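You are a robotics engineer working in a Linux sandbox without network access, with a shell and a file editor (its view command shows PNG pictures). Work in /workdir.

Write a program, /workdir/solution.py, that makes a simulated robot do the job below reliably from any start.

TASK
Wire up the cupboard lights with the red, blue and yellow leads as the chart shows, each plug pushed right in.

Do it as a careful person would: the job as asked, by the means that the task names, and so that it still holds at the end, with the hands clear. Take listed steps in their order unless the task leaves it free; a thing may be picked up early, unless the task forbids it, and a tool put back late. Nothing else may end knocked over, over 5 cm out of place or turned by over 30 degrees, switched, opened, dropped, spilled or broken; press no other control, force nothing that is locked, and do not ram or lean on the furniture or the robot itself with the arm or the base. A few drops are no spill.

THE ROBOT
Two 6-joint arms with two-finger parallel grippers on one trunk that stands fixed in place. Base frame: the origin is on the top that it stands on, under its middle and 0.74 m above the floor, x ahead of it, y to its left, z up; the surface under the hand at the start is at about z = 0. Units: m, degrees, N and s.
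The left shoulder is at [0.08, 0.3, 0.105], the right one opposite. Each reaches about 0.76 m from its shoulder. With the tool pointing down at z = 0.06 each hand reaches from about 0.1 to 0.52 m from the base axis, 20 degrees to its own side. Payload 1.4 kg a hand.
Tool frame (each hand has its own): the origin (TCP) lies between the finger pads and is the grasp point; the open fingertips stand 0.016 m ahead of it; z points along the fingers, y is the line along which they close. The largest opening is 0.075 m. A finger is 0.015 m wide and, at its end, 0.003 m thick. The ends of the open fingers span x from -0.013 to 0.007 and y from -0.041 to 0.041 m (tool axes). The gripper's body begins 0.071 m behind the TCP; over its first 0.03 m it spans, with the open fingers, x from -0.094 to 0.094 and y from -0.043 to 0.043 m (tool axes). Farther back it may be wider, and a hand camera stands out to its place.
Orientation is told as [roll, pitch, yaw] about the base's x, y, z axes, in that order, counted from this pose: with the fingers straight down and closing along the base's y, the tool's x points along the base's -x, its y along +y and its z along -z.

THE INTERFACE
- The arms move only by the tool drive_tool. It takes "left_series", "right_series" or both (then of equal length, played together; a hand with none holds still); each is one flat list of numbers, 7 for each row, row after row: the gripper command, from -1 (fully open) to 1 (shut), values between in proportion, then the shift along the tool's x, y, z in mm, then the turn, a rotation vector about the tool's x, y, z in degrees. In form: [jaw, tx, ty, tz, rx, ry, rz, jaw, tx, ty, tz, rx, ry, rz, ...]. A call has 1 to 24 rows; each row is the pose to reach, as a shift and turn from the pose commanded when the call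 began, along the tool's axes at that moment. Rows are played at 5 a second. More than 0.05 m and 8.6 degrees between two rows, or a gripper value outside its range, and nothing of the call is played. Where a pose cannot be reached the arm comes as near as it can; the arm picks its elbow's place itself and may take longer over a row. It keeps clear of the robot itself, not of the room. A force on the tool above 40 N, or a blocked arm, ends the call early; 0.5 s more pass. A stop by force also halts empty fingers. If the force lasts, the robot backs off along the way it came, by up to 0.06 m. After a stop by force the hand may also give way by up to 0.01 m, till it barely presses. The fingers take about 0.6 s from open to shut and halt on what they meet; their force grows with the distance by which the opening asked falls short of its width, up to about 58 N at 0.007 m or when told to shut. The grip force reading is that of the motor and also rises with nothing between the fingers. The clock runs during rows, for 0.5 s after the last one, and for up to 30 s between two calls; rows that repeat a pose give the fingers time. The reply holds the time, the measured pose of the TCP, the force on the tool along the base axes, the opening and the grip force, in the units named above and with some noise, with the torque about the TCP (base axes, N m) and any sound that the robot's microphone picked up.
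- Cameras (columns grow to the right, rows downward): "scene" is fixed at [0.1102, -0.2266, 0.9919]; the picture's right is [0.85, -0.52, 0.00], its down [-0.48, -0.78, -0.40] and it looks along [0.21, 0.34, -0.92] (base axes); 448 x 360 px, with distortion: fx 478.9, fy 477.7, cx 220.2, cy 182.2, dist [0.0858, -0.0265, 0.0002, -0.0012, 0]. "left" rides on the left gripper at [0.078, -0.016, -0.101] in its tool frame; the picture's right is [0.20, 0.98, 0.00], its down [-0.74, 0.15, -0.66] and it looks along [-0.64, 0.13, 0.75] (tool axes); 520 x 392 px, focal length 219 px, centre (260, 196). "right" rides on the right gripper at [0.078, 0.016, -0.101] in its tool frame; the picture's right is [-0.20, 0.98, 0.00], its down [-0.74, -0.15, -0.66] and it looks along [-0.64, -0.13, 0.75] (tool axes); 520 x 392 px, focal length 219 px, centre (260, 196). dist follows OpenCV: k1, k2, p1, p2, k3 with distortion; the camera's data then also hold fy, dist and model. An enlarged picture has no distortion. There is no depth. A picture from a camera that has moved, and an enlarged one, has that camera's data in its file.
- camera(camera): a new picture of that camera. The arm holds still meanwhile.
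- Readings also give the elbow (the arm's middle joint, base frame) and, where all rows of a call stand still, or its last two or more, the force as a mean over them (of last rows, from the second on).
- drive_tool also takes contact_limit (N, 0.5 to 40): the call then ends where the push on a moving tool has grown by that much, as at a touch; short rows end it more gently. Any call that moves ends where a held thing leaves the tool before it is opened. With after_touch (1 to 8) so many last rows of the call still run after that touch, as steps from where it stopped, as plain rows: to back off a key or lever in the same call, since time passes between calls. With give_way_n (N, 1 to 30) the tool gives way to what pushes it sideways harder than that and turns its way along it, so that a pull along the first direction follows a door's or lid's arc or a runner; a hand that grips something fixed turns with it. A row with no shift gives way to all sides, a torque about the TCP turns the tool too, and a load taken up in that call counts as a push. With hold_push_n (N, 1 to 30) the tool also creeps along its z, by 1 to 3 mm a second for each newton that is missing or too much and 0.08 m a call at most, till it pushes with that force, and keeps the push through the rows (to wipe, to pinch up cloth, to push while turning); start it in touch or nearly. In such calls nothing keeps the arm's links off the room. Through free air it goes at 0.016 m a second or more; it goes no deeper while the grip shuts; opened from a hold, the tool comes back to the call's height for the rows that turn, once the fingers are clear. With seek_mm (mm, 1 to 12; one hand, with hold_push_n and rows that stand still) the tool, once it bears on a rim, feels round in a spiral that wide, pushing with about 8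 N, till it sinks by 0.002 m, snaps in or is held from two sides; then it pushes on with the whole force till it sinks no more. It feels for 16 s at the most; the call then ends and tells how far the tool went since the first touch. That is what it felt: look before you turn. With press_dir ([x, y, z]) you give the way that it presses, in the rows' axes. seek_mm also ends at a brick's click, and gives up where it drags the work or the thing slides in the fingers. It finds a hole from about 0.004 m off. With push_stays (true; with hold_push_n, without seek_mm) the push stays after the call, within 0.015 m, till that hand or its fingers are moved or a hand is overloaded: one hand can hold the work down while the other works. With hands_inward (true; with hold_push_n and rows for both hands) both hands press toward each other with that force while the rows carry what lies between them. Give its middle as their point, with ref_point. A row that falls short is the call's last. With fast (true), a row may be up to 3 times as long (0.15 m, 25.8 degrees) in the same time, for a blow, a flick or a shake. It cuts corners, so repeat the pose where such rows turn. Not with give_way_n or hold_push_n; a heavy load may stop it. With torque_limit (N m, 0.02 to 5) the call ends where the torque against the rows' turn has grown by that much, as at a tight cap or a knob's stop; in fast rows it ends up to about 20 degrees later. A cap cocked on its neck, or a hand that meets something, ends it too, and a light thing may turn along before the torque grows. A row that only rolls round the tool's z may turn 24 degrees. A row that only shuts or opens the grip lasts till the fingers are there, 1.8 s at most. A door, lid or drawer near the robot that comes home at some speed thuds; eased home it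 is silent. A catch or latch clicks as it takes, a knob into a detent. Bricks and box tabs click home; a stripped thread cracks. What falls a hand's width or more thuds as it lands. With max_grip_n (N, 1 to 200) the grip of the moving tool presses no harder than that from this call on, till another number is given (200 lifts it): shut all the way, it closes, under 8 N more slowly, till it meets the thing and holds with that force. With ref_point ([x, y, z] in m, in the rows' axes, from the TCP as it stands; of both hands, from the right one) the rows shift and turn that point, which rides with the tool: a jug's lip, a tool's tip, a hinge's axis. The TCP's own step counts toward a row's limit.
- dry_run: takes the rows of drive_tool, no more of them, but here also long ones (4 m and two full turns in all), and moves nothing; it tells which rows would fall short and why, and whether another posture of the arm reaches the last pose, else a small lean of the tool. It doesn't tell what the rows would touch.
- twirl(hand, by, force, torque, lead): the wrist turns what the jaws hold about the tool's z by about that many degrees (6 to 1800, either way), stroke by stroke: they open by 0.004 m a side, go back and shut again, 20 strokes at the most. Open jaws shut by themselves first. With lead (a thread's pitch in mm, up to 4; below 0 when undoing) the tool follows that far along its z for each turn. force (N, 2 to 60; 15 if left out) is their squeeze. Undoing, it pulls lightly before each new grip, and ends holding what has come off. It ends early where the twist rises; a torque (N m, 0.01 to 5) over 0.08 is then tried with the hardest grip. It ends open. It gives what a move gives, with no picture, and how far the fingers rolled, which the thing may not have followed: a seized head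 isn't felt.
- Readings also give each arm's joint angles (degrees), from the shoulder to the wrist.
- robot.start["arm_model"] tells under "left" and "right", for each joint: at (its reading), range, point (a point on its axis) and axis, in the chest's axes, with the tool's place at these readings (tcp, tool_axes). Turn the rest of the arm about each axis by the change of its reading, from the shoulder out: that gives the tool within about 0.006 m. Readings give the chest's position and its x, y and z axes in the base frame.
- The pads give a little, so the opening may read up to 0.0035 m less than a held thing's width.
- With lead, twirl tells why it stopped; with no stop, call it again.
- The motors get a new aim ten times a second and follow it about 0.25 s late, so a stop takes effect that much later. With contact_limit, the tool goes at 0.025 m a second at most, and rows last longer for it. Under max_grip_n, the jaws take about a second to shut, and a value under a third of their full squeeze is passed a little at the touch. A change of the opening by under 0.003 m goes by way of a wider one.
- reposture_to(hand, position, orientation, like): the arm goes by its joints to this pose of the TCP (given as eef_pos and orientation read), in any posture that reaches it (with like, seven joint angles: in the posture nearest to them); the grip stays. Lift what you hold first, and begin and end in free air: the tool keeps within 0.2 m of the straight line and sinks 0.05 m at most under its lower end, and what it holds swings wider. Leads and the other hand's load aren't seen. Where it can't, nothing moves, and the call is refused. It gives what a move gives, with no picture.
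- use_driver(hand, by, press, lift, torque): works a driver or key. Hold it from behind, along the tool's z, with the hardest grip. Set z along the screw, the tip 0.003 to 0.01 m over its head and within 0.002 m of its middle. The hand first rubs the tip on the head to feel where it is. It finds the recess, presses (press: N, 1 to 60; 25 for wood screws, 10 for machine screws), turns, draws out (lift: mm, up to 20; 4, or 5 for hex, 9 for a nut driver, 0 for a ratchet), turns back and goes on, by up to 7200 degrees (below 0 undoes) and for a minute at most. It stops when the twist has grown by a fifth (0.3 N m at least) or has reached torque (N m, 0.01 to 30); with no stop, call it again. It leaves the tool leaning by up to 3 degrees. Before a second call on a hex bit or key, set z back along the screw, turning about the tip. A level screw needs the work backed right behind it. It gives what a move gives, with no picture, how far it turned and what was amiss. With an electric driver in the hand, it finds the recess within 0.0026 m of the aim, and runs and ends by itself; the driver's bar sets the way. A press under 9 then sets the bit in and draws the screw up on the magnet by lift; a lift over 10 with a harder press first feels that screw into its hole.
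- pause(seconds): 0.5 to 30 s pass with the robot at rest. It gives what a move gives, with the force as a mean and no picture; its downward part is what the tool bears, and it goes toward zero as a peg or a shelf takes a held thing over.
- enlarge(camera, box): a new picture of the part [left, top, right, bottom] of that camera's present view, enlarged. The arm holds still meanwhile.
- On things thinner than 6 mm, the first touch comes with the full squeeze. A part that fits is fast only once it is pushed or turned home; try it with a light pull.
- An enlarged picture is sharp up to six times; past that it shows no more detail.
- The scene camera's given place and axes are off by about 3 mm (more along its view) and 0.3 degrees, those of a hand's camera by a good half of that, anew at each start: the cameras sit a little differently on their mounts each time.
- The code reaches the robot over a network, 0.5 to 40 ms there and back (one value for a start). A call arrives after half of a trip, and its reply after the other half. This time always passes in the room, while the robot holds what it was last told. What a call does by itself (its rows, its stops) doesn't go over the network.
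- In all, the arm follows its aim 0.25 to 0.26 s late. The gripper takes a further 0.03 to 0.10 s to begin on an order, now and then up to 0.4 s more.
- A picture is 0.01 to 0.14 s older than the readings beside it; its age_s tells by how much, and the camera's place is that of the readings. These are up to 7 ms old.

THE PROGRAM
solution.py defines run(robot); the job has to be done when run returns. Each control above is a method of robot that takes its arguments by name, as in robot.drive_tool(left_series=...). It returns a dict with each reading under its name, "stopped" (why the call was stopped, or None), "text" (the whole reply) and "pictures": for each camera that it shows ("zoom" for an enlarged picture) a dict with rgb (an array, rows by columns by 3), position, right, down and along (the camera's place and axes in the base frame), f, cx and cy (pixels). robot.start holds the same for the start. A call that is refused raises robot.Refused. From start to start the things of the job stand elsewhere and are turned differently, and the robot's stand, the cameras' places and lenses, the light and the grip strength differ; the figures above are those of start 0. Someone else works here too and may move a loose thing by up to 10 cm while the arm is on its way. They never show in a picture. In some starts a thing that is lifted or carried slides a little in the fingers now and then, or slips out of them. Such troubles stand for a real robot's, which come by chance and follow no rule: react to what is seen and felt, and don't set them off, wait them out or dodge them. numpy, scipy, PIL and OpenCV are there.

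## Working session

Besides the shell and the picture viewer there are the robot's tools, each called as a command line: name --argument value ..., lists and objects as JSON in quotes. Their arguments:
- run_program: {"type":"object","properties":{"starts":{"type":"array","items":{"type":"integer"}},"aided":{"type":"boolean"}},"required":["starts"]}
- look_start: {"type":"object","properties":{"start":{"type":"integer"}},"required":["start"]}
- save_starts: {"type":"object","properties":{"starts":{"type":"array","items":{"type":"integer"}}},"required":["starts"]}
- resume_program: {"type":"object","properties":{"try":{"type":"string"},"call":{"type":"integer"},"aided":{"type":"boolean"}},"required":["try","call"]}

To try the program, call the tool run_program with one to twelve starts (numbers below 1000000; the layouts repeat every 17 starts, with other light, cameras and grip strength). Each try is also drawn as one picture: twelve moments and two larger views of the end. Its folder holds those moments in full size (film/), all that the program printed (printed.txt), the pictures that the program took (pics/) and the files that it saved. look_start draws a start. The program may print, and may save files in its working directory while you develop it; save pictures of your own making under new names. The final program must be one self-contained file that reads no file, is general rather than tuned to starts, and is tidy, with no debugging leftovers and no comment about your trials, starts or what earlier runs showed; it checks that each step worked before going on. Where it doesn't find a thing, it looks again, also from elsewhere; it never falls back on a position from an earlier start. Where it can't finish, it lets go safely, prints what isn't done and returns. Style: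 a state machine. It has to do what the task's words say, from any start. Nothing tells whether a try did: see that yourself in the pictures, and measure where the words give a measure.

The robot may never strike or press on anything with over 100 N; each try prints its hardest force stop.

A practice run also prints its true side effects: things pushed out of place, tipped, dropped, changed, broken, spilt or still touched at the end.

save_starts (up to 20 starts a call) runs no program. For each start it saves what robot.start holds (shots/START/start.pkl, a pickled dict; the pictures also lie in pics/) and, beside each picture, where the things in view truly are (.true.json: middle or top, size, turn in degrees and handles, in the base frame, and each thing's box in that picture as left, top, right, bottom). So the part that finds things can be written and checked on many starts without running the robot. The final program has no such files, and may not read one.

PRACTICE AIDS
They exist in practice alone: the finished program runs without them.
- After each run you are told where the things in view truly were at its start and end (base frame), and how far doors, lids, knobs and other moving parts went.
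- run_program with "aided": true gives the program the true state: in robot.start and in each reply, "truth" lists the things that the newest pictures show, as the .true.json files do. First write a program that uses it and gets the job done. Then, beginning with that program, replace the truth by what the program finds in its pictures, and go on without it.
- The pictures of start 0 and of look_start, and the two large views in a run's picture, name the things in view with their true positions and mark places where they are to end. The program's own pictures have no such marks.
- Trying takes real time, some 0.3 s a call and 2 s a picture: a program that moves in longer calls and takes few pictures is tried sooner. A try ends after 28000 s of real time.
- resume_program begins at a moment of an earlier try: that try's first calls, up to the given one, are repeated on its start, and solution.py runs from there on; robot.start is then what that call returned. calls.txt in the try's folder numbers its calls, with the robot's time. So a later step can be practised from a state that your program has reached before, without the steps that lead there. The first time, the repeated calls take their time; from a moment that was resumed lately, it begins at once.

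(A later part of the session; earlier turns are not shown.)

View /workdir/v/a.png

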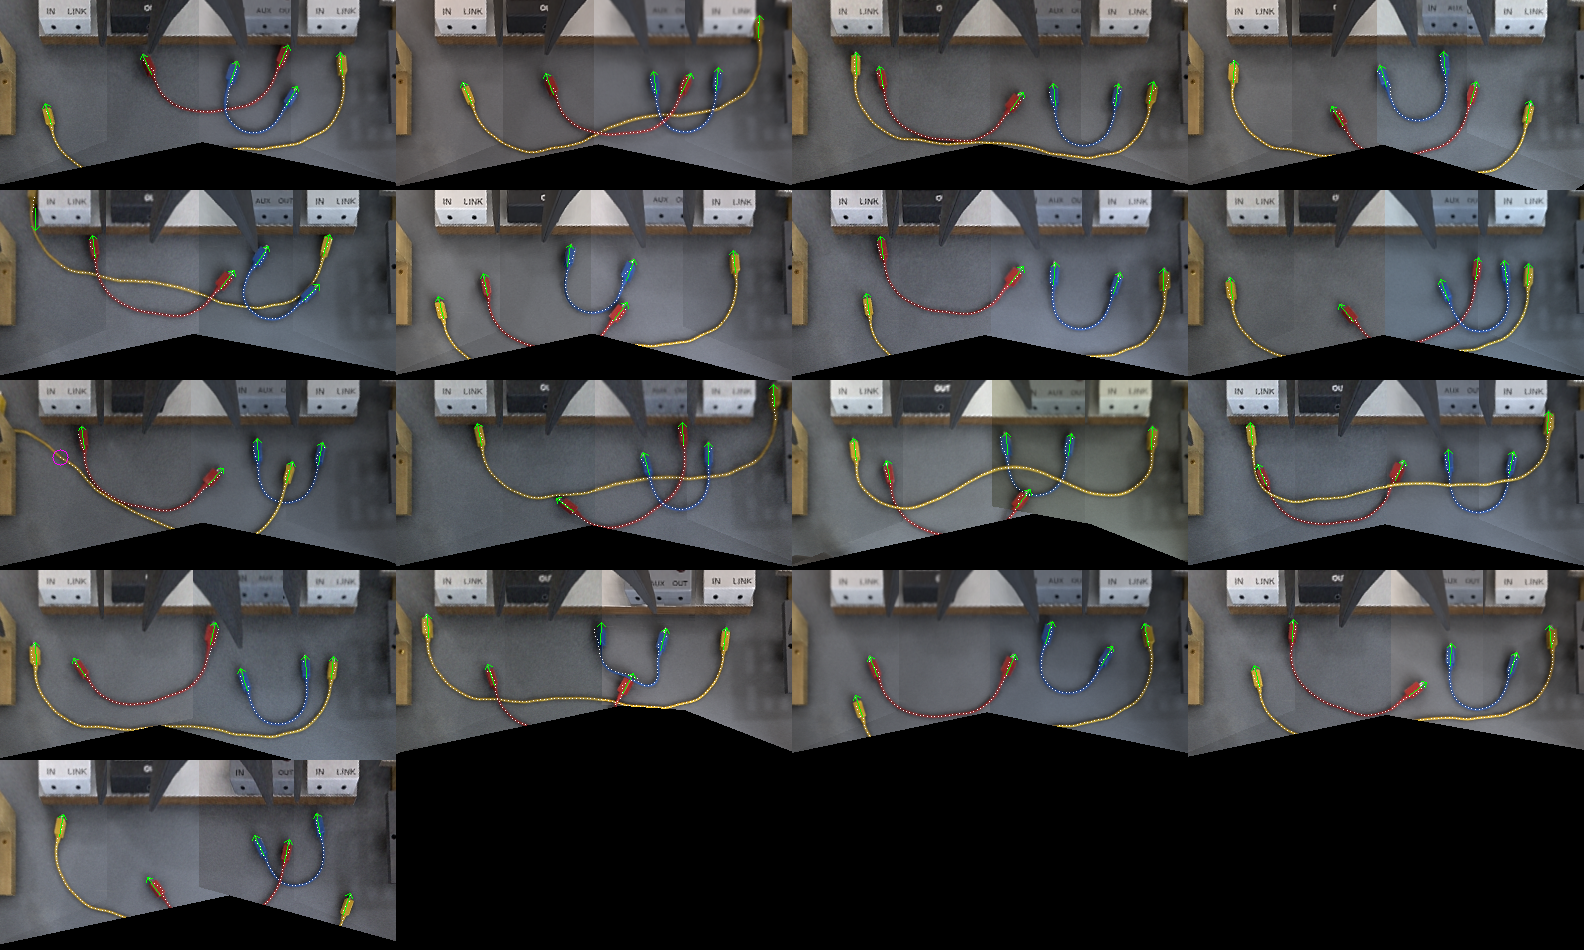

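```bash
cd /workdir; ls; wc -l src/*.py dev/*.py; cat src/a_geom.py src/b_board.py
```

```text
dev
mk.sh
pics
runs
shots
solution.py
src
start0
v
  125 src/a_geom.py
  219 src/b_board.py
  175 src/c_plug.py
  104 src/d_bench.py
  205 src/e_arm.py
   26 dev/ba0.py
   27 dev/ba1.py
   27 dev/base.py
   19 dev/cam.py
   15 dev/drawb.py
   18 dev/e1.py
   28 dev/e2.py
   23 dev/e3.py
   24 dev/fing.py
   39 dev/fk1.py
   12 dev/grid.py
   29 dev/kin.py
   23 dev/lib.py
   20 dev/logger.py
   13 dev/mkS.py
   19 dev/mv.py
   24 dev/plugcal.py
   40 dev/plugdims.py
   20 dev/plugview.py
   24 dev/stiff.py
  155 dev/track.py
   55 dev/x1.py
   16 dev/x2.py
   55 dev/x3.py
   13 dev/x4.py
    6 dev/xlib.py
 1598 total
"""Wires up the cupboard lights: a state machine that finds the leads and plugs them in by the chart."""

from collections import Counter, namedtuple

import cv2
import numpy as np
from scipy.sparse import csgraph
from scipy.spatial import cKDTree
from scipy.spatial.transform import Rotation

MM = 1e-3
DEG = np.pi / 180
X, Y, Z = np.eye(3)
HANDS = ("left", "right")


# ---------------------------------------------------------------- geometry

def turn(vector):
    return cv2.Rodrigues(np.asarray(vector, float))[0]


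def turn_vector(matrix):
    return Rotation.from_matrix(matrix).as_rotvec()


def skew(v):
    return np.array([[0, -v[2], v[1]], [v[2], 0, -v[0]], [-v[1], v[0], 0]])


def norm(v):
    return np.linalg.norm(v, axis=-1)


def wrap(angle):
    return (angle + np.pi) % (2 * np.pi) - np.pi


def resample(line, spacing):
    """Evenly spaced points along a line."""
    way = np.r_[0, np.cumsum(norm(np.diff(line, axis=0)))]
    return np.array([np.interp(np.arange(0, way[-1] + 1e-9, spacing), way, c) for c in line.T]).T


def pointing(yaw=0.0, pitch=0.0, roll=0.0):
    """Tool axes, counted from fingers straight down; a negative pitch points them ahead."""
    return turn(Z * yaw) @ turn(Y * pitch) @ turn(X * roll) @ np.diag([-1.0, 1.0, -1.0])


class Pose:
    """A place p and axes R. A step is a shift and a turn about p, both in the outer frame."""

    def __init__(self, p, R=np.eye(3)):
        self.p, self.R = np.array(p, float), np.array(R, float)

    def __matmul__(self, other):
        if isinstance(other, Pose):
            return Pose(self.p + self.R @ other.p, self.R @ other.R)
        return self.p + np.asarray(other, float) @ self.R.T

    def inverse(self):
        return Pose(-self.p @ self.R, self.R.T)

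    def shifted(self, shift):
        return Pose(self.p + shift, self.R)

    def stepped(self, step):
        return Pose(self.p + step[:3], turn(step[3:]) @ self.R)

    def step_to(self, other):
        return np.r_[other.p - self.p, turn_vector(other.R @ self.R.T)]

    @property
    def heading(self):
        return np.arctan2(self.R[1, 0], self.R[0, 0])


class View:
    """A picture and the pose of the camera that took it."""

    def __init__(self, picture, pose):
        self.rgb = picture["rgb"].astype(np.float32)
        self.gray = self.rgb.mean(axis=2)
        self.f = picture["f"]
        self.centre = np.array([picture["cx"], picture["cy"]])
        self.size = np.array(self.gray.shape[::-1])
        self.pose = pose
        self.marks = 0
        self.tints = {}

    def depth(self, points):
        return (points - self.pose.p) @ self.pose.R[:, 2]

    def project(self, points):
        d = (points - self.pose.p) @ self.pose.R
        return self.centre + self.f * d[..., :2] / np.maximum(d[..., 2:], MM)

    def hit(self, pixels, height):
        """Where the rays of these pixels meet a level plane; far away where they don't."""
        flat = (np.asarray(pixels, float) - self.centre) / self.f
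        rays = np.concatenate([flat, np.ones_like(flat[..., :1])], axis=-1) @ self.pose.R.T
        return self.pose.p + rays * (height - self.pose.p[2]) / np.minimum(rays[..., 2:], -1e-3)

    def sample(self, image, pixels):
        at = (pixels - 0.5).astype(np.float32)
        return cv2.remap(image, at[..., 0], at[..., 1], cv2.INTER_LINEAR, borderMode=cv2.BORDER_REPLICATE)

    def shows(self, pixels, margin=0):
        return np.all((pixels > margin) & (pixels < self.size - margin), axis=-1)

    def slope(self, point):
        """How a point's pixel changes as the point shifts."""
        d = (point - self.pose.p) @ self.pose.R
        return self.f / d[2] * np.array([[1, 0, -d[0] / d[2]], [0, 1, -d[1] / d[2]]]) @ self.pose.R.T

    def camera_slope(self, point):
        """How a point's pixel changes as the camera steps."""
        slope = self.slope(point)
        return np.hstack([-slope, slope @ skew(point - self.pose.p)])


def camera_pose(picture):
    axes = np.array([picture["right"], picture["down"], picture["along"]], float).T
    return Pose(picture["position"], Rotation.from_matrix(axes).as_matrix())


# ---------------------------------------------------------------- the board
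# All planning is done in the board's frame: x = 0 is the plane of the socket faces, +x leads
# into the sockets, y runs along the board to the left and z = 0 is the bench. Sizes are in mm.

SOCKET_HEIGHT = 31.0
SOCKETS = {
    "light A IN": 234.0, "light A LINK": 198.0, "driver OUT": 87.0, "switch IN": -81.0,
    "switch AUX": -113.0, "switch OUT": -145.0, "light B IN": -199.0, "light B LINK": -235.0,
}
CHART = (
    ("red", "driver OUT", "switch IN"),
    ("blue", "switch OUT", "light B IN"),
    ("yellow", "light B LINK", "light A IN"),
)
BOARD_BOXES = np.array([  # lowest and highest corner of the plank and of what stands on it
    [[-3, -260, 0], [103, 260, 20]],
    [[0, 180, 20], [90, 252, 45]],
    [[0, 64, 20], [60, 144, 49]],
    [[0, -161, 20], [48, -65, 45]],
    [[0, -253, 20], [90, -181, 45]],
]) * MM
DOTS = 10  # per mm, in the drawings of the marks


def socket_place(name):
    return np.array([0.0, SOCKETS[name], SOCKET_HEIGHT]) * MM


def arc(x, y, rx, ry, start, end):
    angles = np.linspace(start, end, 17) * DEG
    return list(zip(x + rx * np.cos(angles), y + ry * np.sin(angles)))


def stem(x):
    return [(x, -0.2), (x, 1.2)]


LETTERS = {  # width and strokes, in letter heights
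    "A": (1.050, [[(.1, -.1), (.49, 1)], [(.56, 1), (.95, -.1)], [(.3, .335), (.75, .335)]]),
    "B": (1.050, [stem(.2), [(.2, .93), *arc(.58, .725, .24, .205, 90, -90), (.2, .52)],
                  [*arc(.62, .295, .26, .225, 90, -90), (.2, .07)]]),
    "C": (1.050, [arc(.56, .5, .4, .43, 35, 325)]),
    "H": (1.050, [stem(.2), stem(.85), [(.2, .51), (.85, .51)]]),
    "I": (0.404, [stem(.2)]),
    "K": (1.050, [stem(.2), [(.28, .42), (.98, 1.12)], [(.48, .55), (1, -.1)]]),
    "L": (0.888, [[(.2, 1.2), (.2, .07), (.76, .07)]]),
    "N": (1.050, [stem(.19), stem(.86), [(.25, 1), (.8, 0)]]),
    "O": (1.131, [arc(.565, .5, .4, .43, 0, 360)]),
    "S": (0.969, [arc(.48, .73, .29, .2, 20, 270) + arc(.49, .29, .32, .22, 90, -165)]),
    "T": (0.888, [[(.444, -.2), (.444, .93)], [(.1, .93), (.79, .93)]]),
    "U": (1.050, [[(.19, 1.2), *arc(.525, .38, .335, .31, 180, 360), (.86, 1.2)]]),
    "W": (1.372, [[(.08, 1.1), (.35, 0), (.686, .95), (1.02, 0), (1.29, 1.1)]]),
    "X": (0.969, [[(.06, -.1), (.87, 1.1)], [(.1, 1.1), (.91, -.1)]]),
}


def draw_word(word, height):
    size = height * DOTS
    length = sum(LETTERS[c][0] for c in word) * size
    image = np.zeros((int(size + 4 * DOTS), int(length + 2 * DOTS)), np.uint8)
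    middle = (np.array(image.shape[::-1]) - 1) / 2
    pen = middle + [-length / 2, size / 2]
    for letter in word:
        width, strokes = LETTERS[letter]
        lines = [np.round((np.array(s) * [size, -size] + pen) * 16).astype(np.int32) for s in strokes]
        cv2.polylines(image, lines, False, 255, round(0.18 * size), cv2.LINE_AA, 4)
        pen = pen + [width * size, 0]
    band = np.clip(size / 2 + 0.5 - abs(np.arange(len(image)) - middle[1]), 0, 1)
    return image * band[:, None] / 255


def grid(half):
    steps = (np.arange(2 * half * DOTS) + 0.5) / DOTS - half
    return np.meshgrid(steps, -steps)


def draw_disc(radius, half):
    return np.clip((radius - np.hypot(*grid(half))) * DOTS + 0.5, 0, 1)


class Mark:
    """A flat pattern on the board, on a top face or (up = Z) on a socket face."""

    def __init__(self, place, image, up=X):
        self.place = np.array(place, float) * MM
        self.image = image.astype(np.float32)
        self.right, self.up = -Y, up

    def find(self, view, reach, least, most=1):
        """Pixels within reach of the expected one that look like the mark, with their scores."""
        sight = view.pose.p - self.place
        expected = view.project(self.place)
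        if (sight @ np.cross(self.right, self.up) < 0.22 * norm(sight)
                or view.depth(self.place) < 30 * MM or not view.shows(expected, -reach)):
            return []
        scale = norm(view.project(self.place + MM * np.array([self.right, self.up])) - expected)
        extent = np.array(self.image.shape[::-1]) / DOTS
        if min(extent * scale) < 4.5:
            return []
        size = np.clip(np.round(extent * scale * (1.5 if reach < 12 else 1)), 7, 90).astype(int)
        pitch = extent / size
        blur = 0.9 * DOTS / scale
        pattern = cv2.GaussianBlur(self.image, (0, 0), blur[0], sigmaY=blur[1], borderType=cv2.BORDER_REPLICATE)
        pattern = cv2.resize(pattern, tuple(size), interpolation=cv2.INTER_AREA)
        border = (np.minimum(reach / scale, 1.3 * reach / scale[0]) / pitch).astype(int) + 2
        across, down = ((np.arange(n + 2 * b) + 0.5 - n / 2 - b) * d for n, b, d in zip(size, border, pitch))
        pixels = view.project(self.place + MM * (across[None, :, None] * self.right - down[:, None, None] * self.up))
        score = cv2.matchTemplate(view.sample(view.gray, pixels), pattern, cv2.TM_CCOEFF_NORMED)
        seen, (w, h) = view.shows(pixels), size - 1
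        whole = seen[:-h, :-w] & seen[h:, :-w] & seen[:-h, w:] & seen[h:, w:]
        whole = cv2.erode(whole.astype(np.uint8), np.ones((3, 3)), borderValue=0) > 0
        peaks = whole & (score > least) & (score == cv2.dilate(score, np.ones((5, 5))))
        found = []
        for i, j in sorted(zip(*np.nonzero(peaks)), key=lambda at: -score[at])[:most]:
            offset = (np.array([j, i]) + summit(score[i - 1:i + 2, j - 1:j + 2]) - border) * pitch * MM
            found.append((view.project(self.place + offset[0] * self.right - offset[1] * self.up), score[i, j]))
        return found


def summit(n):
    """Where a 3 by 3 block of values peaks, from its middle."""
    n = n.astype(float)
    mixed = (n[2, 2] + n[0, 0] - n[0, 2] - n[2, 0]) / 4
    curve = np.array([[n[1, 2] + n[1, 0] - 2 * n[1, 1], mixed], [mixed, n[2, 1] + n[0, 1] - 2 * n[1, 1]]])
    slope = np.array([n[1, 2] - n[1, 0], n[2, 1] - n[0, 1]]) / 2
    return np.clip(-np.linalg.solve(curve - 1e-6 * np.eye(2), slope), -1, 1)


def board_marks():
    marks = [Mark((9.7, 87.2, 48.6), draw_word("OUT", 6.95)), Mark((33.65, -145.8, 44.6), -draw_disc(7.8, 10))]
    words = [("IN", 8.7, (9.7, -80.7, 44.6)), ("AUX", 6.85, (9.7, -112.7, 44.6)),
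             ("OUT", 6.95, (9.7, -144.7, 44.6)), ("SWITCH", 5.4, (33.7, -114.1, 44.6))]
    for lamp, y in (("A", 216.0), ("B", -217.0)):
        words += [("IN", 8.7, (9.7, y + 18.3, 44.6)), ("LI", 7.95, (9.7, y - 9.45, 44.6)),
                  ("NK", 7.95, (9.7, y - 23.1, 44.6)), (lamp, 15.2, (56.6, y + 0.2, 40.9))]
    marks += [Mark(place, -draw_word(word, height)) for word, height, place in words]
    hole, rim = draw_disc(3.2, 6), draw_disc(3.9, 6) - draw_disc(3.2, 6)
    looks = {"light": -hole - 0.3 * rim, "switch": -hole + 0.3 * rim, "driver": rim - 0.2 * hole}
    marks += [Mark((0, y, SOCKET_HEIGHT), looks[name.split()[0]], Z) for name, y in SOCKETS.items()]
    across, up = grid(3)
    marks += [Mark((x, y, 48.4), (across * side > 0) & (up * end > 0))  # corners of the driver's label
              for side, y in ((1, 139.05), (-1, 70.75)) for end, x in ((1, 23.25), (-1, 53.6))]
    return marks


MARKS = board_marks()


def consistent_matches(view, doubt):
    """The best set of matches that a single camera pose explains, and its score."""
    found = []
    for index, mark in enumerate(MARKS):
        if view.depth(mark.place) > 30 * MM:
            slope = view.camera_slope(mark.place)
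            reach = min(3 * np.sqrt(np.linalg.eigvalsh(slope @ doubt @ slope.T)[1]) + 3, 130)
            found += [(index, slope, pixel, pixel - view.project(mark.place), score)
                      for pixel, score in mark.find(view, reach, 0.6, 3)]
    if not found:
        return [], 0
    ids, slopes, pixels, errors, scores = map(np.array, zip(*found))
    noise = np.eye(2) * (0.8 + view.f / 500) ** 2
    best, best_total = [], 0
    for k in np.argsort(-scores)[:25]:
        step, rest, chosen, total, free = np.zeros(6), doubt, [], 0, np.ones(len(ids), bool)
        while True:
            scatter = slopes @ rest @ slopes.transpose(0, 2, 1) + noise
            misses = errors - slopes @ step
            odd = np.einsum("ni,ni->n", misses, np.linalg.solve(scatter, misses[..., None])[..., 0])
            worth = 40 * (scores - 0.5) - odd / 2 - np.log(np.linalg.det(scatter) / np.linalg.det(noise)) / 2
            worth[~free | (odd > 12)] = -99
            if chosen:
                k = worth.argmax()
                if worth[k] < 0:
                    break
            gain = rest @ slopes[k].T @ np.linalg.inv(scatter[k])
            step, rest = step + gain @ misses[k], rest - gain @ slopes[k] @ rest
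            chosen.append(k)
            total += worth[k]
            free &= ids != ids[k]
        if total > best_total:
            best, best_total = chosen, total
    return [(MARKS[ids[k]], pixels[k]) for k in best], best_total


def fit_camera(view, matches, expected, doubt):
    """Moves the view's camera to explain the matches; returns their information and gradient."""
    prior = np.linalg.inv(doubt)
    for tolerance in (400, 400, 9, 9, 9, 9):
        information, gradient = np.zeros((6, 6)), np.zeros(6)
        for mark, pixel in matches:
            slope, miss = view.camera_slope(mark.place), pixel - view.project(mark.place)
            variance = 0.15 ** 2 + (view.f * 0.04 * MM / norm(mark.place - view.pose.p)) ** 2
            weight = 1 / (variance + miss @ miss / tolerance)
            information += weight * slope.T @ slope
            gradient += weight * slope.T @ miss
        step = np.linalg.solve(information + prior, gradient - prior @ expected.step_to(view.pose))
        view.pose = view.pose.stepped(step)
    return information, gradient - information @ step


def sight_board(view, doubt, fewest=4):
    """Corrects the view's pose by the board's marks. Returns what fit_camera does, or None."""
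    expected = view.pose
    matches, _ = consistent_matches(view, doubt)
    zoom = max(1, view.f / 400)
    for reach in (4, 2):
        if len(matches) < fewest:
            break
        fit_camera(view, matches, expected, doubt)
        matches = [(mark, pixel) for mark in MARKS for pixel, _ in mark.find(view, reach * zoom, 0.78)]
    if len(matches) >= fewest:
        result = fit_camera(view, matches, expected, doubt)
        view.marks = sum(norm(pixel - view.project(mark.place)) < 0.8 * zoom for mark, pixel in matches)
        if view.marks >= fewest:
            return result
    view.pose = expected
    return None
```

```bash
cd /workdir; cat src/c_plug.py src/d_bench.py
```

```text
# ---------------------------------------------------------------- the plugs
# A plug's frame lies in the middle of the body's front face, with x along the pin.

PLUG_WIDTH, PLUG_LENGTH, PIN_LENGTH = np.array([13.0, 25.0, 9.0]) * MM
MIDDLE, TIP = -X * PLUG_LENGTH / 2, X * PIN_LENGTH
# How far a plug may be from where it is expected: along and about its x, y and z, in mm and degrees.
LYING = (20, 20, 0.3, 1.5, 1.5, 30)
GRIPPED = (1, 3, 0.3, 3, 0.7, 5)
CARRIED = (0.5, 0.4, 0.7, 1, 2, 1)
SOCKETED = (6, 0.5, 0.4, 8, 2, 2)
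TINTS = {  # a mix of red, green and blue that is zero for grey and wood; the leading channel; the least ratio
    "red": ((1.0, -1.6, 0.6), 0, 0.27),
    "blue": ((-0.6, -0.4, 1.0), 2, 0.24),
    "yellow": ((-0.4, 1.4, -1.0), 1, 0.38),
}


def plug_parts(width=12.7, length=24.9, rounding=1.45, boot=(4.05, 2.35, 36.3)):
    """Points that span the body, the boot and the first bit of the lead."""
    quarter = np.linspace(0, 90, 5) * DEG
    octant = np.array([(np.cos(a) * np.cos(b), np.cos(a) * np.sin(b), np.sin(a)) for a in quarter for b in quarter])
    corner = np.array([length, width, width]) / 2 + rounding * (octant - 1)
    body = np.vstack([corner * (x, y, z) for x in (-1, 1) for y in (-1, 1) for z in (-1, 1)]) - X * 12.5

    def rings(*cuts):
        return np.array([(-x, y, z) for x, radius in cuts for y, z in arc(0, 0, radius, radius, 0, 360)])

    return body * MM, rings((25, boot[0]), (boot[2], boot[1])) * MM, rings((37, 2.0), (44, 2.6)) * MM


PLUG_PARTS = plug_parts()


def tint(view, colour):
    """How strongly each pixel has the colour, and how far that is above the least for a lead."""
    if colour not in view.tints:
        grey = np.median((view.rgb[::4, ::4] + 4) / (view.gray[::4, ::4, None] + 4), axis=(0, 1))
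        rgb = cv2.GaussianBlur(view.rgb / np.clip(grey, 0.8, 1.2).astype(np.float32), (0, 0), 0.6)
        mix, channel, least = TINTS[colour]
        strength = rgb @ np.float32(mix)
        view.tints[colour] = strength, strength / (rgb[..., channel] + 12) / np.float32(least)
    return view.tints[colour]


def colour_mask(view, colour):
    return (tint(view, colour)[1] > 1).astype(np.float32)


def silhouette(view, points):
    """The corners of the points' outline in the picture: places, pixels and the sides' outward normals."""
    pixels = view.project(points)
    order = cv2.convexHull(pixels.astype(np.float32), returnPoints=False).ravel()
    order = np.r_[order, order[0]]
    sides = np.diff(pixels[order], axis=0)
    return points[order], pixels[order], sides[:, ::-1] * (1, -1) / (norm(sides)[:, None] + 1e-9)


def plug_outline(view, plug, hidden_side=0):
    """Places on the plug's outline, with their pixels and outward normals. A finger may hide one side."""
    shapes = [silhouette(view, plug @ part) for part in PLUG_PARTS]
    scale = view.f / view.depth(plug.p)
    pieces = []
    for shape in shapes[:2]:
        corners, pixels, normals = shape
        way = np.r_[0, np.cumsum(norm(np.diff(pixels, axis=0)))]
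        stops = np.linspace(0, way[-1], int(np.clip(way[-1] / scale / (0.6 * MM), 8, 200)), endpoint=False)
        places = np.array([np.interp(stops, way, c) for c in corners.T]).T
        outline = view.project(places)
        x, y, _ = (plug.inverse() @ places).T
        free = (x < -23 * MM) | (hidden_side * y < 2.8 * MM - 0.13 * x) | (hidden_side == 0)
        for other in shapes:
            if other is not shape:
                free &= (outline @ other[2].T - (other[1][:-1] * other[2]).sum(axis=1)).max(axis=1) > 0.4 * MM * scale
        pieces.append((places[free], outline[free], normals[np.searchsorted(way, stops, "right") - 1][free]))
    return map(np.concatenate, zip(*pieces))


def search_plug(view, colour, guesses, reach, hidden_side=0):
    """The guess, shifted across the line of sight by up to reach, whose outline fits the colour best."""
    mask = colour_mask(view, colour)
    steps = np.arange(-reach, reach + 1e-9, MM)
    shifts = np.stack(np.meshgrid(steps, steps), axis=-1).reshape(-1, 2)
    best = (-1, None)
    for guess in guesses:
        _, outline, normals = plug_outline(view, guess, hidden_side)
        scale = view.f / view.depth(guess.p)
        pixels = outline[None, ::2] + scale * shifts[:, None]
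        gap = normals[::2] * max(1.2 * MM * scale, 1)
        score = ((view.sample(mask, pixels - gap) - view.sample(mask, pixels + gap)) * view.shows(pixels)).mean(axis=1)
        if score.max() > best[0]:
            best = (score.max(), guess.shifted(view.pose.R[:, :2] @ shifts[score.argmax()]))
    return best


def edge_misses(view, colour, outline, normals, reach, blur):
    """How far outside each point of an outline the colour ends, in pixels, and where it does end."""
    strength, ratio = tint(view, colour)
    steps = np.arange(-reach - blur, reach + blur, blur / 6)
    pixels = outline[:, None] + steps[None, :, None] * normals[:, None]
    profile = view.sample(strength, pixels)
    drop = profile[:, :-12] - profile[:, 12:]
    edge = (view.sample(ratio, pixels)[:, :-12] > 0.85) & (drop > 0.45 * profile[:, :-12]) & (drop > 5)
    at = (drop * edge).argmax(axis=1)
    rows = np.arange(len(at))
    window = profile[rows[:, None], at[:, None] + np.arange(13)]
    share = np.clip((window - window[:, -1:]) / np.maximum(drop[rows, at], 1)[:, None], 0, 1)
    return steps[at] + blur / 6 * (share.sum(axis=1) - 0.5), edge[rows, at] & view.shows(outline, reach)


def fit_plug(view, colour, start, expected, freedom, hidden_side=0):
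    """Fits a plug's outline to the picture. Returns its pose and the share of the outline that fits."""
    plug, axes = start, np.kron(np.eye(2), expected.R)
    prior = axes / (freedom * np.repeat([MM, DEG], 3)) ** 2 @ axes.T
    for reach in np.array([2.5, 2, 1.5, 1, 0.7, 0.7, 0.7]) * MM:
        places, outline, normals = plug_outline(view, plug, hidden_side)
        scale = view.f / view.depth(plug.p)
        misses, met = edge_misses(view, colour, outline, normals, max(reach * scale, 2), max(0.4 * MM * scale, 2))
        slopes = view.f * normals @ view.pose.R[:, :2].T - np.outer(((outline - view.centre) * normals).sum(axis=1), view.pose.R[:, 2])
        slopes /= view.depth(places)[:, None]
        slopes = np.hstack([slopes, np.cross(places - plug.p, slopes)])
        noise = max(0.25 * reach * scale, 0.5)
        weights = met / (noise ** 2 + misses ** 2) / (1 + misses ** 2 / (2 * noise) ** 2) / 3
        information = prior + slopes.T @ (weights[:, None] * slopes)
        plug = plug.stepped(np.linalg.solve(information, slopes.T @ (weights * misses) - prior @ expected.step_to(plug)))
    return plug, np.mean(met & (abs(misses) < max(0.45 * MM * scale, 0.9)))


def locate_plug(view, colour, expected, freedom, reach, hidden_side=0):
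    """Looks for a plug within reach of where it is expected. Returns what fit_plug does."""
    _, start = search_plug(view, colour, [expected], reach, hidden_side)
    return fit_plug(view, colour, start, expected, freedom, hidden_side)


def lying(middle, heading):
    R = turn(Z * heading)
    return Pose([middle[0], middle[1], PLUG_WIDTH / 2] - R @ MIDDLE, R)


def on_bench(points):
    """Which points lie on the open bench in front of the board or beside its ends."""
    x, y = points[..., 0], abs(points[..., 1])
    return (x > -0.32) & (y < 0.32) & ((x < -5 * MM) | (y > 0.263) & (x < 0.07))


def rate_lying(view, colour, guess):
    """Fits a plug on the bench and rates it: the outline must fit and the lead must leave at the back."""
    plug, share = fit_plug(view, colour, guess, guess, LYING)
    axis = np.array([np.linspace(-30, -42, 6), np.linspace(10, 20, 6)])[..., None] * X * MM
    behind, ahead = view.sample(colour_mask(view, colour), view.project(plug @ axis)).mean(axis=1)
    return share + (behind - ahead) / 2, plug


def find_plugs(view, colour):
    """The plugs of a colour that lie on the bench, as (rating, pose)."""
    mask = cv2.morphologyEx(colour_mask(view, colour), cv2.MORPH_CLOSE, np.ones((3, 3))).astype(np.uint8)
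    thickness = cv2.distanceTransform(mask, cv2.DIST_L2, 5)
    rows, columns = np.nonzero((thickness > 1.9) & (thickness == cv2.dilate(thickness, np.ones((5, 5)))))
    places = view.hit(np.c_[columns, rows] + 0.5, PLUG_WIDTH / 2)
    radii = thickness[rows, columns] * view.depth(places) / view.f
    plugs, tried = [], []
    for k in np.argsort(-radii):
        place = places[k]
        if not (5 * MM < radii[k] < 13 * MM and on_bench(place)) or any(norm(place - other) < 16 * MM for other in tried):
            continue
        tried.append(place)
        score, guess = search_plug(view, colour, [lying(place, heading) for heading in np.arange(0, 360, 15) * DEG], 7 * MM)
        if score > 0.35:
            middle = view.hit(view.project(guess @ MIDDLE), PLUG_WIDTH / 2)
            fits = [rate_lying(view, colour, lying(middle, guess.heading + flip)) for flip in (0, np.pi)]
            rating, plug = max(fits, key=lambda fit: fit[0])
            if rating > 0.7 and on_bench(plug @ MIDDLE):
                plugs.append((rating, plug))
    return plugs


# ---------------------------------------------------------------- what lies on the bench
# Obstacles are rows of x, y, z and radius.

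LEAD_RADIUS = 2.5 * MM
LINK = 3 * MM  # between the points of a strand
CELLS = np.mgrid[-320:70:2, -320:320:2, 2.5:3].transpose(1, 2, 3, 0)[:, :, 0] * MM
NEIGHBOUR_BOXES = np.array([  # room left for the racks and the tool block beyond the board's ends
    [[-170, -360, 0], [200, -284, 48]],
    [[-170, 296, 0], [60, 360, 70]],
    [[-75, 302, 0], [5, 360, 100]],
    [[-75, 302, 0], [5, 360, 190]],
]) * MM
End = namedtuple("End", "place plug strand")  # a lead's loose end; its plug or its strand may be unseen


def balls(places, radius):
    return np.c_[places, np.broadcast_to(radius, len(places))]


def lid(low, high):
    """Points all over the top of a box."""
    xs, ys = (np.linspace(low[k], high[k], int((high[k] - low[k]) / (8 * MM)) + 2) for k in (0, 1))
    return np.array([(x, y, high[2]) for x in xs for y in ys])


FIXTURES = balls(np.vstack([lid(*box) for box in (*BOARD_BOXES, *NEIGHBOUR_BOXES)]), 0)


def plug_balls(plug):
    along, radii = np.array([(5, -5, -12.5, -20, -31, -41), (3, 7.5, 7.5, 7.5, 4.5, 3)]) * MM
    return balls(plug @ np.outer(along, X), radii)


def trace(points):
    """The middle lines of the strands that the points form; gaps where leads cross are bridged."""
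    if len(points) == 0:
        return []
    tree = cKDTree(points)
    links = tree.sparse_distance_matrix(tree, 26 * MM, output_type="coo_matrix").tocsr().power(2)
    count, labels = csgraph.connected_components(links)
    strands = []
    for members in (np.flatnonzero(labels == label) for label in range(count)):
        end = members[0]
        for _ in range(2):
            costs, before = csgraph.dijkstra(links, indices=end, return_predecessors=True)
            end = members[costs[members].argmax()]
        path = [end]
        while before[path[-1]] >= 0:
            path.append(before[path[-1]])
        line = np.array([points[near].mean(axis=0) for near in tree.query_ball_point(points[path], 7 * MM)])
        strands.append(resample(line, LINK))
    return [strand for strand in strands if len(strand) > 8]


class Bench:
    """The loose plugs and the course of each lead, as some views show them."""

    def __init__(self, views, seated):
        self.seated, self.plugs, self.strands = dict(seated), {}, {}
        for colour in TINTS:
            seen, fits = np.zeros(CELLS.shape[:2], bool), []
            for view in views:
                pixels = view.project(CELLS)
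                near = abs(CELLS[..., 1] - view.pose.p[1]) < 0.2
                seen |= near & view.shows(pixels) & (view.sample(colour_mask(view, colour), pixels) > 0.5)
                fits += [(rating + view.f / view.depth(plug.p) / 1e4, plug) for rating, plug in find_plugs(view, colour)]
            points = CELLS[seen & on_bench(CELLS)]
            self.strands[colour] = trace(points[::len(points) // 3000 + 1])
            plugs = []
            for _, plug in sorted(fits, key=lambda fit: -fit[0]):
                if all(norm(plug @ MIDDLE - other @ MIDDLE) > 12.5 * MM for other in plugs):
                    plugs.append(plug)
            self.plugs[colour] = plugs[:2]

    def ends(self, colour):
        """The loose ends of a lead, from right to left."""
        sockets = [socket_place(name) * (0, 1, 0) for name, held in self.seated.items() if held == colour]
        ways = [way for strand in self.strands[colour] for way in (strand, strand[::-1])]
        ends = []
        for plug in self.plugs[colour][:2 - len(sockets)]:
            near = [way for way in ways if norm(way[0] - plug.p) < 25 * MM]
            ends.append(End(plug @ MIDDLE, plug, max(near, key=len, default=None)))
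        for way in sorted(ways, key=lambda way: -way[0, 0] - abs(way[0, 1]) / 2):
            taken = sockets + [end.place for end in ends]
            if len(taken) < 2 and len(way) > 15 and all(norm(way[0] - place) > 30 * MM for place in taken):
                ends.append(End(way[0], None, way))
        return sorted(ends, key=lambda end: end.place[1])

    def hard(self):
        """What the gripper must not touch."""
        return np.vstack([FIXTURES, *(plug_balls(Pose(socket_place(name))) for name in self.seated)])

    def loose_plugs(self, but=None):
        plugs = [plug for plugs in self.plugs.values() for plug in plugs if plug is not but]
        return np.vstack([np.zeros((0, 4)), *map(plug_balls, plugs)])

    def leads(self, colour, but):
        """The points of all leads, but for those of one colour that lie along a line."""
        points, line = [np.zeros((0, 3))], cKDTree(but)
        for other, strands in self.strands.items():
            points += [strand[(other != colour) | (line.query(strand)[0] > 12 * MM)] for strand in strands]
        return balls(np.vstack(points), LEAD_RADIUS)
```

```bash
cd /workdir; cat src/e_arm.py; cat mk.sh; cat dev/logger.py; cat dev/xlib.py
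```

```text
# ---------------------------------------------------------------- the arms

JOINTS = [0, 1, 3, 4, 5, 6]
LAG_UP = np.array([0.27, 0.85, 0.65, 0.5, 0.5, 0.5]) * DEG  # how far a rising joint trails its command
LAG_DOWN = np.array([0.27, 0.95, 0.95, 0.6, 0.45, 0.45]) * DEG
OFFSET_DOUBT = np.array([1.0, 1.0, 1.2, 2.0, 2.0, 2.0]) * DEG  # of the joints' readings: what stays ...
SLACK_DOUBT = np.array([0.3, 0.15, 0.2, 0.45, 0.45, 0.45]) * DEG  # ... and what changes as they move
STIFFNESS = np.array([80.0, 80.0, 80.0, 14.0, 10.0, 10.0])  # N m per radian
WIDEST = 75 * MM


class Chain:
    """An arm's kinematics in the robot's base frame."""

    def __init__(self, model, chest):
        self.zero = np.array(model["at"])[JOINTS] * DEG
        self.limits = np.array(model["range"])[JOINTS] * DEG
        self.points = np.array(model["point"])[JOINTS] + chest
        self.axes = np.array(model["axis"])[JOINTS]
        self.axes /= norm(self.axes)[:, None]
        self.tool = Pose(np.add(model["tcp"], chest), Rotation.from_matrix(np.array(model["tool_axes"]).T).as_matrix())

    def links(self, joints):
        link = Pose(np.zeros(3))
        for point, axis, angle in zip(self.points, self.axes, joints - self.zero):
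            R = turn(axis * angle)
            link = link @ Pose(point - R @ point, R)
            yield link

    def pose(self, joints):
        return list(self.links(joints))[-1] @ self.tool

    def slopes(self, joints, place):
        """How a pose at this place, which rides with the tool, steps as each joint turns."""
        links = list(self.links(joints))
        points = np.array([link @ point for link, point in zip(links, self.points)])
        axes = np.array([link.R @ axis for link, axis in zip(links, self.axes)])
        return np.vstack([np.cross(axes, place - points).T, axes.T])

    def solve(self, goal, joints):
        for _ in range(40):
            pose = self.pose(joints)
            slopes = self.slopes(joints, pose.p)
            change = np.linalg.solve(slopes.T @ slopes + 1e-6 * np.eye(6), slopes.T @ pose.step_to(goal))
            joints = joints + change / max(1, abs(change).max() / (15 * DEG))
            if abs(change).max() < 1e-5:
                break
        return joints

    def margin(self, joints):
        return min((joints - self.limits[:, 0]).min(), (self.limits[:, 1] - joints).min())


class Calibration:
    """A Kalman filter for the base's pose in the board's frame and the errors of the joint readings."""

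    def __init__(self, base):
        self.base = base
        self.errors = np.zeros(24)  # for each hand: six offsets, then six slacks
        doubt = np.r_[25 * MM, 25 * MM, 1 * MM, 0.2 * DEG, 0.2 * DEG, 4 * DEG, np.tile(np.r_[OFFSET_DOUBT, SLACK_DOUBT], 2)]
        self.doubt = np.diag(doubt ** 2)

    def joint_errors(self, side):
        return self.errors.reshape(2, 2, 6)[side].sum(axis=0)

    def loosen(self, side, travel):
        kept = 0.9 * np.exp(-abs(travel) / (3 * DEG))
        scale, slack = np.ones(30), slice(12 + 12 * side, 18 + 12 * side)
        scale[slack] = kept
        self.errors *= scale[6:]
        self.doubt *= np.outer(scale, scale)
        self.doubt[slack, slack] += np.diag((1 - kept ** 2) * SLACK_DOUBT ** 2)

    def camera(self, arm):
        """The pose of an arm's camera, and how it steps with the filter's state."""
        joints = arm.joints + self.joint_errors(arm.side)
        camera = arm.chain.pose(joints) @ arm.mount
        pose = self.base @ camera
        slopes = np.zeros((6, 30))
        slopes[:, :6] = np.eye(6)
        slopes[:3, 3:6] = -skew(pose.p)
        by_joint = np.kron(np.eye(2), self.base.R) @ arm.chain.slopes(joints, camera.p)
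        slopes[:, 6 + 12 * arm.side:18 + 12 * arm.side] = np.tile(by_joint, 2)
        return pose, slopes

    def learn(self, arm, seen, information, gradient):
        """Takes in a sighting, which put the arm's camera at the pose seen."""
        base, errors, change = self.base, self.errors, np.zeros(30)
        for _ in range(3):
            pose, slopes = self.camera(arm)
            gain = self.doubt @ slopes.T @ np.linalg.inv(np.eye(6) + information @ slopes @ self.doubt @ slopes.T)
            change = gain @ (gradient - information @ (seen.step_to(pose) - slopes @ change))
            self.base, self.errors = Pose(change[:3], turn(change[3:6])) @ base, errors + change[6:]
        doubt = self.doubt - gain @ information @ slopes @ self.doubt
        self.doubt = (doubt + doubt.T) / 2


class Arm:
    """One arm with its gripper and camera. Its goals and poses are in the board's frame."""

    def __init__(self, robot, hand, calibration):
        self.robot, self.hand, self.side, self.calibration = robot, hand, HANDS.index(hand), calibration
        self.chain = Chain(robot.start["arm_model"][hand], robot.start["chest position"])
        self.joints = self.chain.zero
        self.read(robot.start)
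        self.aim = self.joints  # the joint angles last commanded
        self.opening = WIDEST
        self.picture = robot.start["pictures"][hand]
        self.mount = self.chain.pose(self.joints).inverse() @ camera_pose(self.picture)

    def read(self, reply):
        roll, pitch, yaw = np.array(reply[self.hand + "_orientation"]) * DEG
        tool = Pose(reply[self.hand + "_eef_pos"], pointing(yaw, pitch, roll))
        joints = self.chain.solve(tool, np.array(reply[self.hand + "_joint angles"])[JOINTS] * DEG)
        self.calibration.loosen(self.side, joints - self.joints)
        self.joints, self.reply = joints, reply
        self.gap = reply[self.hand + "_finger_gap"]
        self.force = self.calibration.base.R @ reply[self.hand + "_contact_force"]

    @property
    def pose(self):
        return self.calibration.base @ self.chain.pose(self.joints + self.calibration.joint_errors(self.side))

    def readings_at(self, goal):
        """What the joints will read with the tool at the goal."""
        errors = self.calibration.joint_errors(self.side)
        return self.chain.solve(self.calibration.base.inverse() @ goal, self.joints + errors) - errors

    def drive(self, aims, **options):
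        """Commands these joint angles in turn. Returns whether they were all played."""
        for first in range(0, len(aims), 24):
            origin, rows = self.chain.pose(self.aim).inverse(), []
            for aim in aims[first:first + 24]:
                row = origin @ self.chain.pose(aim)
                rows += [1 - 2 * self.opening / WIDEST, *row.p / MM, *turn_vector(row.R) / DEG]
            reply = self.robot.drive_tool(**{self.hand + "_series": [float(n) for n in rows]}, **options)
            self.read(reply)
            if reply["stopped"] or "out of reach" in reply["text"]:
                self.aim = self.joints
                return False
            self.aim = aim
        return True

    def lag(self, travel, now):
        """How far the command must lead joints that travel so far."""
        return np.where(abs(travel) < 0.06 * DEG, now, np.where(travel > 0, LAG_UP, -LAG_DOWN))

    def move(self, *goals, stride=25 * MM, rest=4, **options):
        """Goes through the goals on straight lines."""
        aims, pose, joints, lag = [], self.pose, self.joints, self.aim - self.joints
        for goal in goals:
            step = pose.step_to(goal)
            count = int(max(norm(step[:3]) / stride, norm(step[3:]) / (5 * DEG))) + 1
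            for share in np.arange(1, count + 1) / count:
                ahead = self.readings_at(pose.stepped(step * share))
                lag = self.lag(ahead - joints, lag)
                joints = ahead
                aims.append(joints + lag)
            pose = goal
        return self.drive(self.playable(aims + aims[-1:] * rest), **options)

    def playable(self, aims):
        """The aims, with more put between those that are too far apart for one row."""
        rows = []
        for start, end in zip([self.aim] + aims, aims):
            step = self.chain.pose(start).step_to(self.chain.pose(end))
            count = int(max(norm(step[:3]) / (45 * MM), norm(step[3:]) / (8 * DEG))) + 1
            rows += [start + (end - start) * k / count for k in range(1, count + 1)]
        return rows

    def nudge(self, point, place):
        """Brings a point of the tool to a place nearby with the first three joints, sparing the slack wrist."""
        slopes = self.chain.slopes(self.joints, self.chain.pose(self.joints) @ point)[:3, :3]
        travel = np.r_[np.linalg.solve(slopes, (place - self.pose @ point) @ self.calibration.base.R), np.zeros(3)]
        lag = self.aim - self.joints
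        needed = self.lag(travel, lag)
        lag = np.where(lag * needed > 0.6 * needed ** 2, lag, needed)
        return self.drive(self.playable([self.joints + lag + travel * share for share in (0.3, 0.65, 1, 1, 1)]))

    def grip(self, opening, rows=3, **options):
        self.opening = opening
        return self.drive([self.aim] * rows, **options)

    def view(self, picture, fewest=2):
        """The picture as a view, its pose set right by the board's marks where they show."""
        pose, slopes = self.calibration.camera(self)
        view = View(picture, pose)
        sighting = sight_board(view, slopes @ self.calibration.doubt @ slopes.T, fewest)
        if sighting:
            self.calibration.learn(self, view.pose, *sighting)
            view.pose = self.calibration.camera(self)[0]
        return view

    def look(self):
        return self.view(self.robot.camera(camera=self.hand)["pictures"][self.hand])

    def zoom(self, place, width):
        """An enlarged view round a place, so many pixels of the whole picture wide."""
        whole = View(self.picture, self.calibration.camera(self)[0])
        half = whole.size * width / whole.size[0] / 2
        middle = np.clip(whole.project(place), half, whole.size - half)
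        box = [int(round(n)) for n in (*middle - half, *middle + half)]
        return self.view(self.robot.enlarge(camera=self.hand, box=box)["pictures"]["zoom"])
#!/bin/sh
cd /workdir; cat src/[a-y]_*.py "$@" dev/logger.py > solution.py; python3 -c "import ast;ast.parse(open('solution.py').read())"


import pickle as _pickle, time as _time, traceback as _tb
np.set_printoptions(precision=2, suppress=True, linewidth=200)
class _Logged:
    def __init__(s, robot):
        s._r = robot; s.start = robot.start; s.Refused = robot.Refused; s.log = [('start', {}, robot.start)]
    def __getattr__(s, name):
        f = getattr(s._r, name)
        def call(**k):
            o = f(**k); s.log.append((name, k, o)); return o
        return call
    def save(s): _pickle.dump(s.log, open('log.pkl', 'wb'))
_run = run
def run(robot):
    r = _Logged(robot); globals()['LOG'] = r.log
    try: _run(r)
    except Exception: print(_tb.format_exc())
    finally:
        r.save(); _pickle.dump(globals().get('NOTES', []), open('notes.pkl', 'wb'))

NOTES=[]
def tell(a,tag):
    p=a.pose; e=Rotation.from_matrix(p.R@np.diag([-1.,1,-1])).as_euler('xyz',degrees=True)
    print(len(LOG)-1,tag,p.p/MM,e,'F',a.force,'lag',(a.aim-a.joints)/DEG,'gap %.1f'%(a.gap/MM),a.reply['stopped'] or '',*[l for l in a.reply['text'].split('\n') if ':' not in l or 'ound' in l or 'hear' in l])
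def note(v,**k): NOTES.append(dict(call=len(LOG)-1,pose=(v.pose.p,v.pose.R),**{n:(p.p,p.R) for n,p in k.items()}))
```

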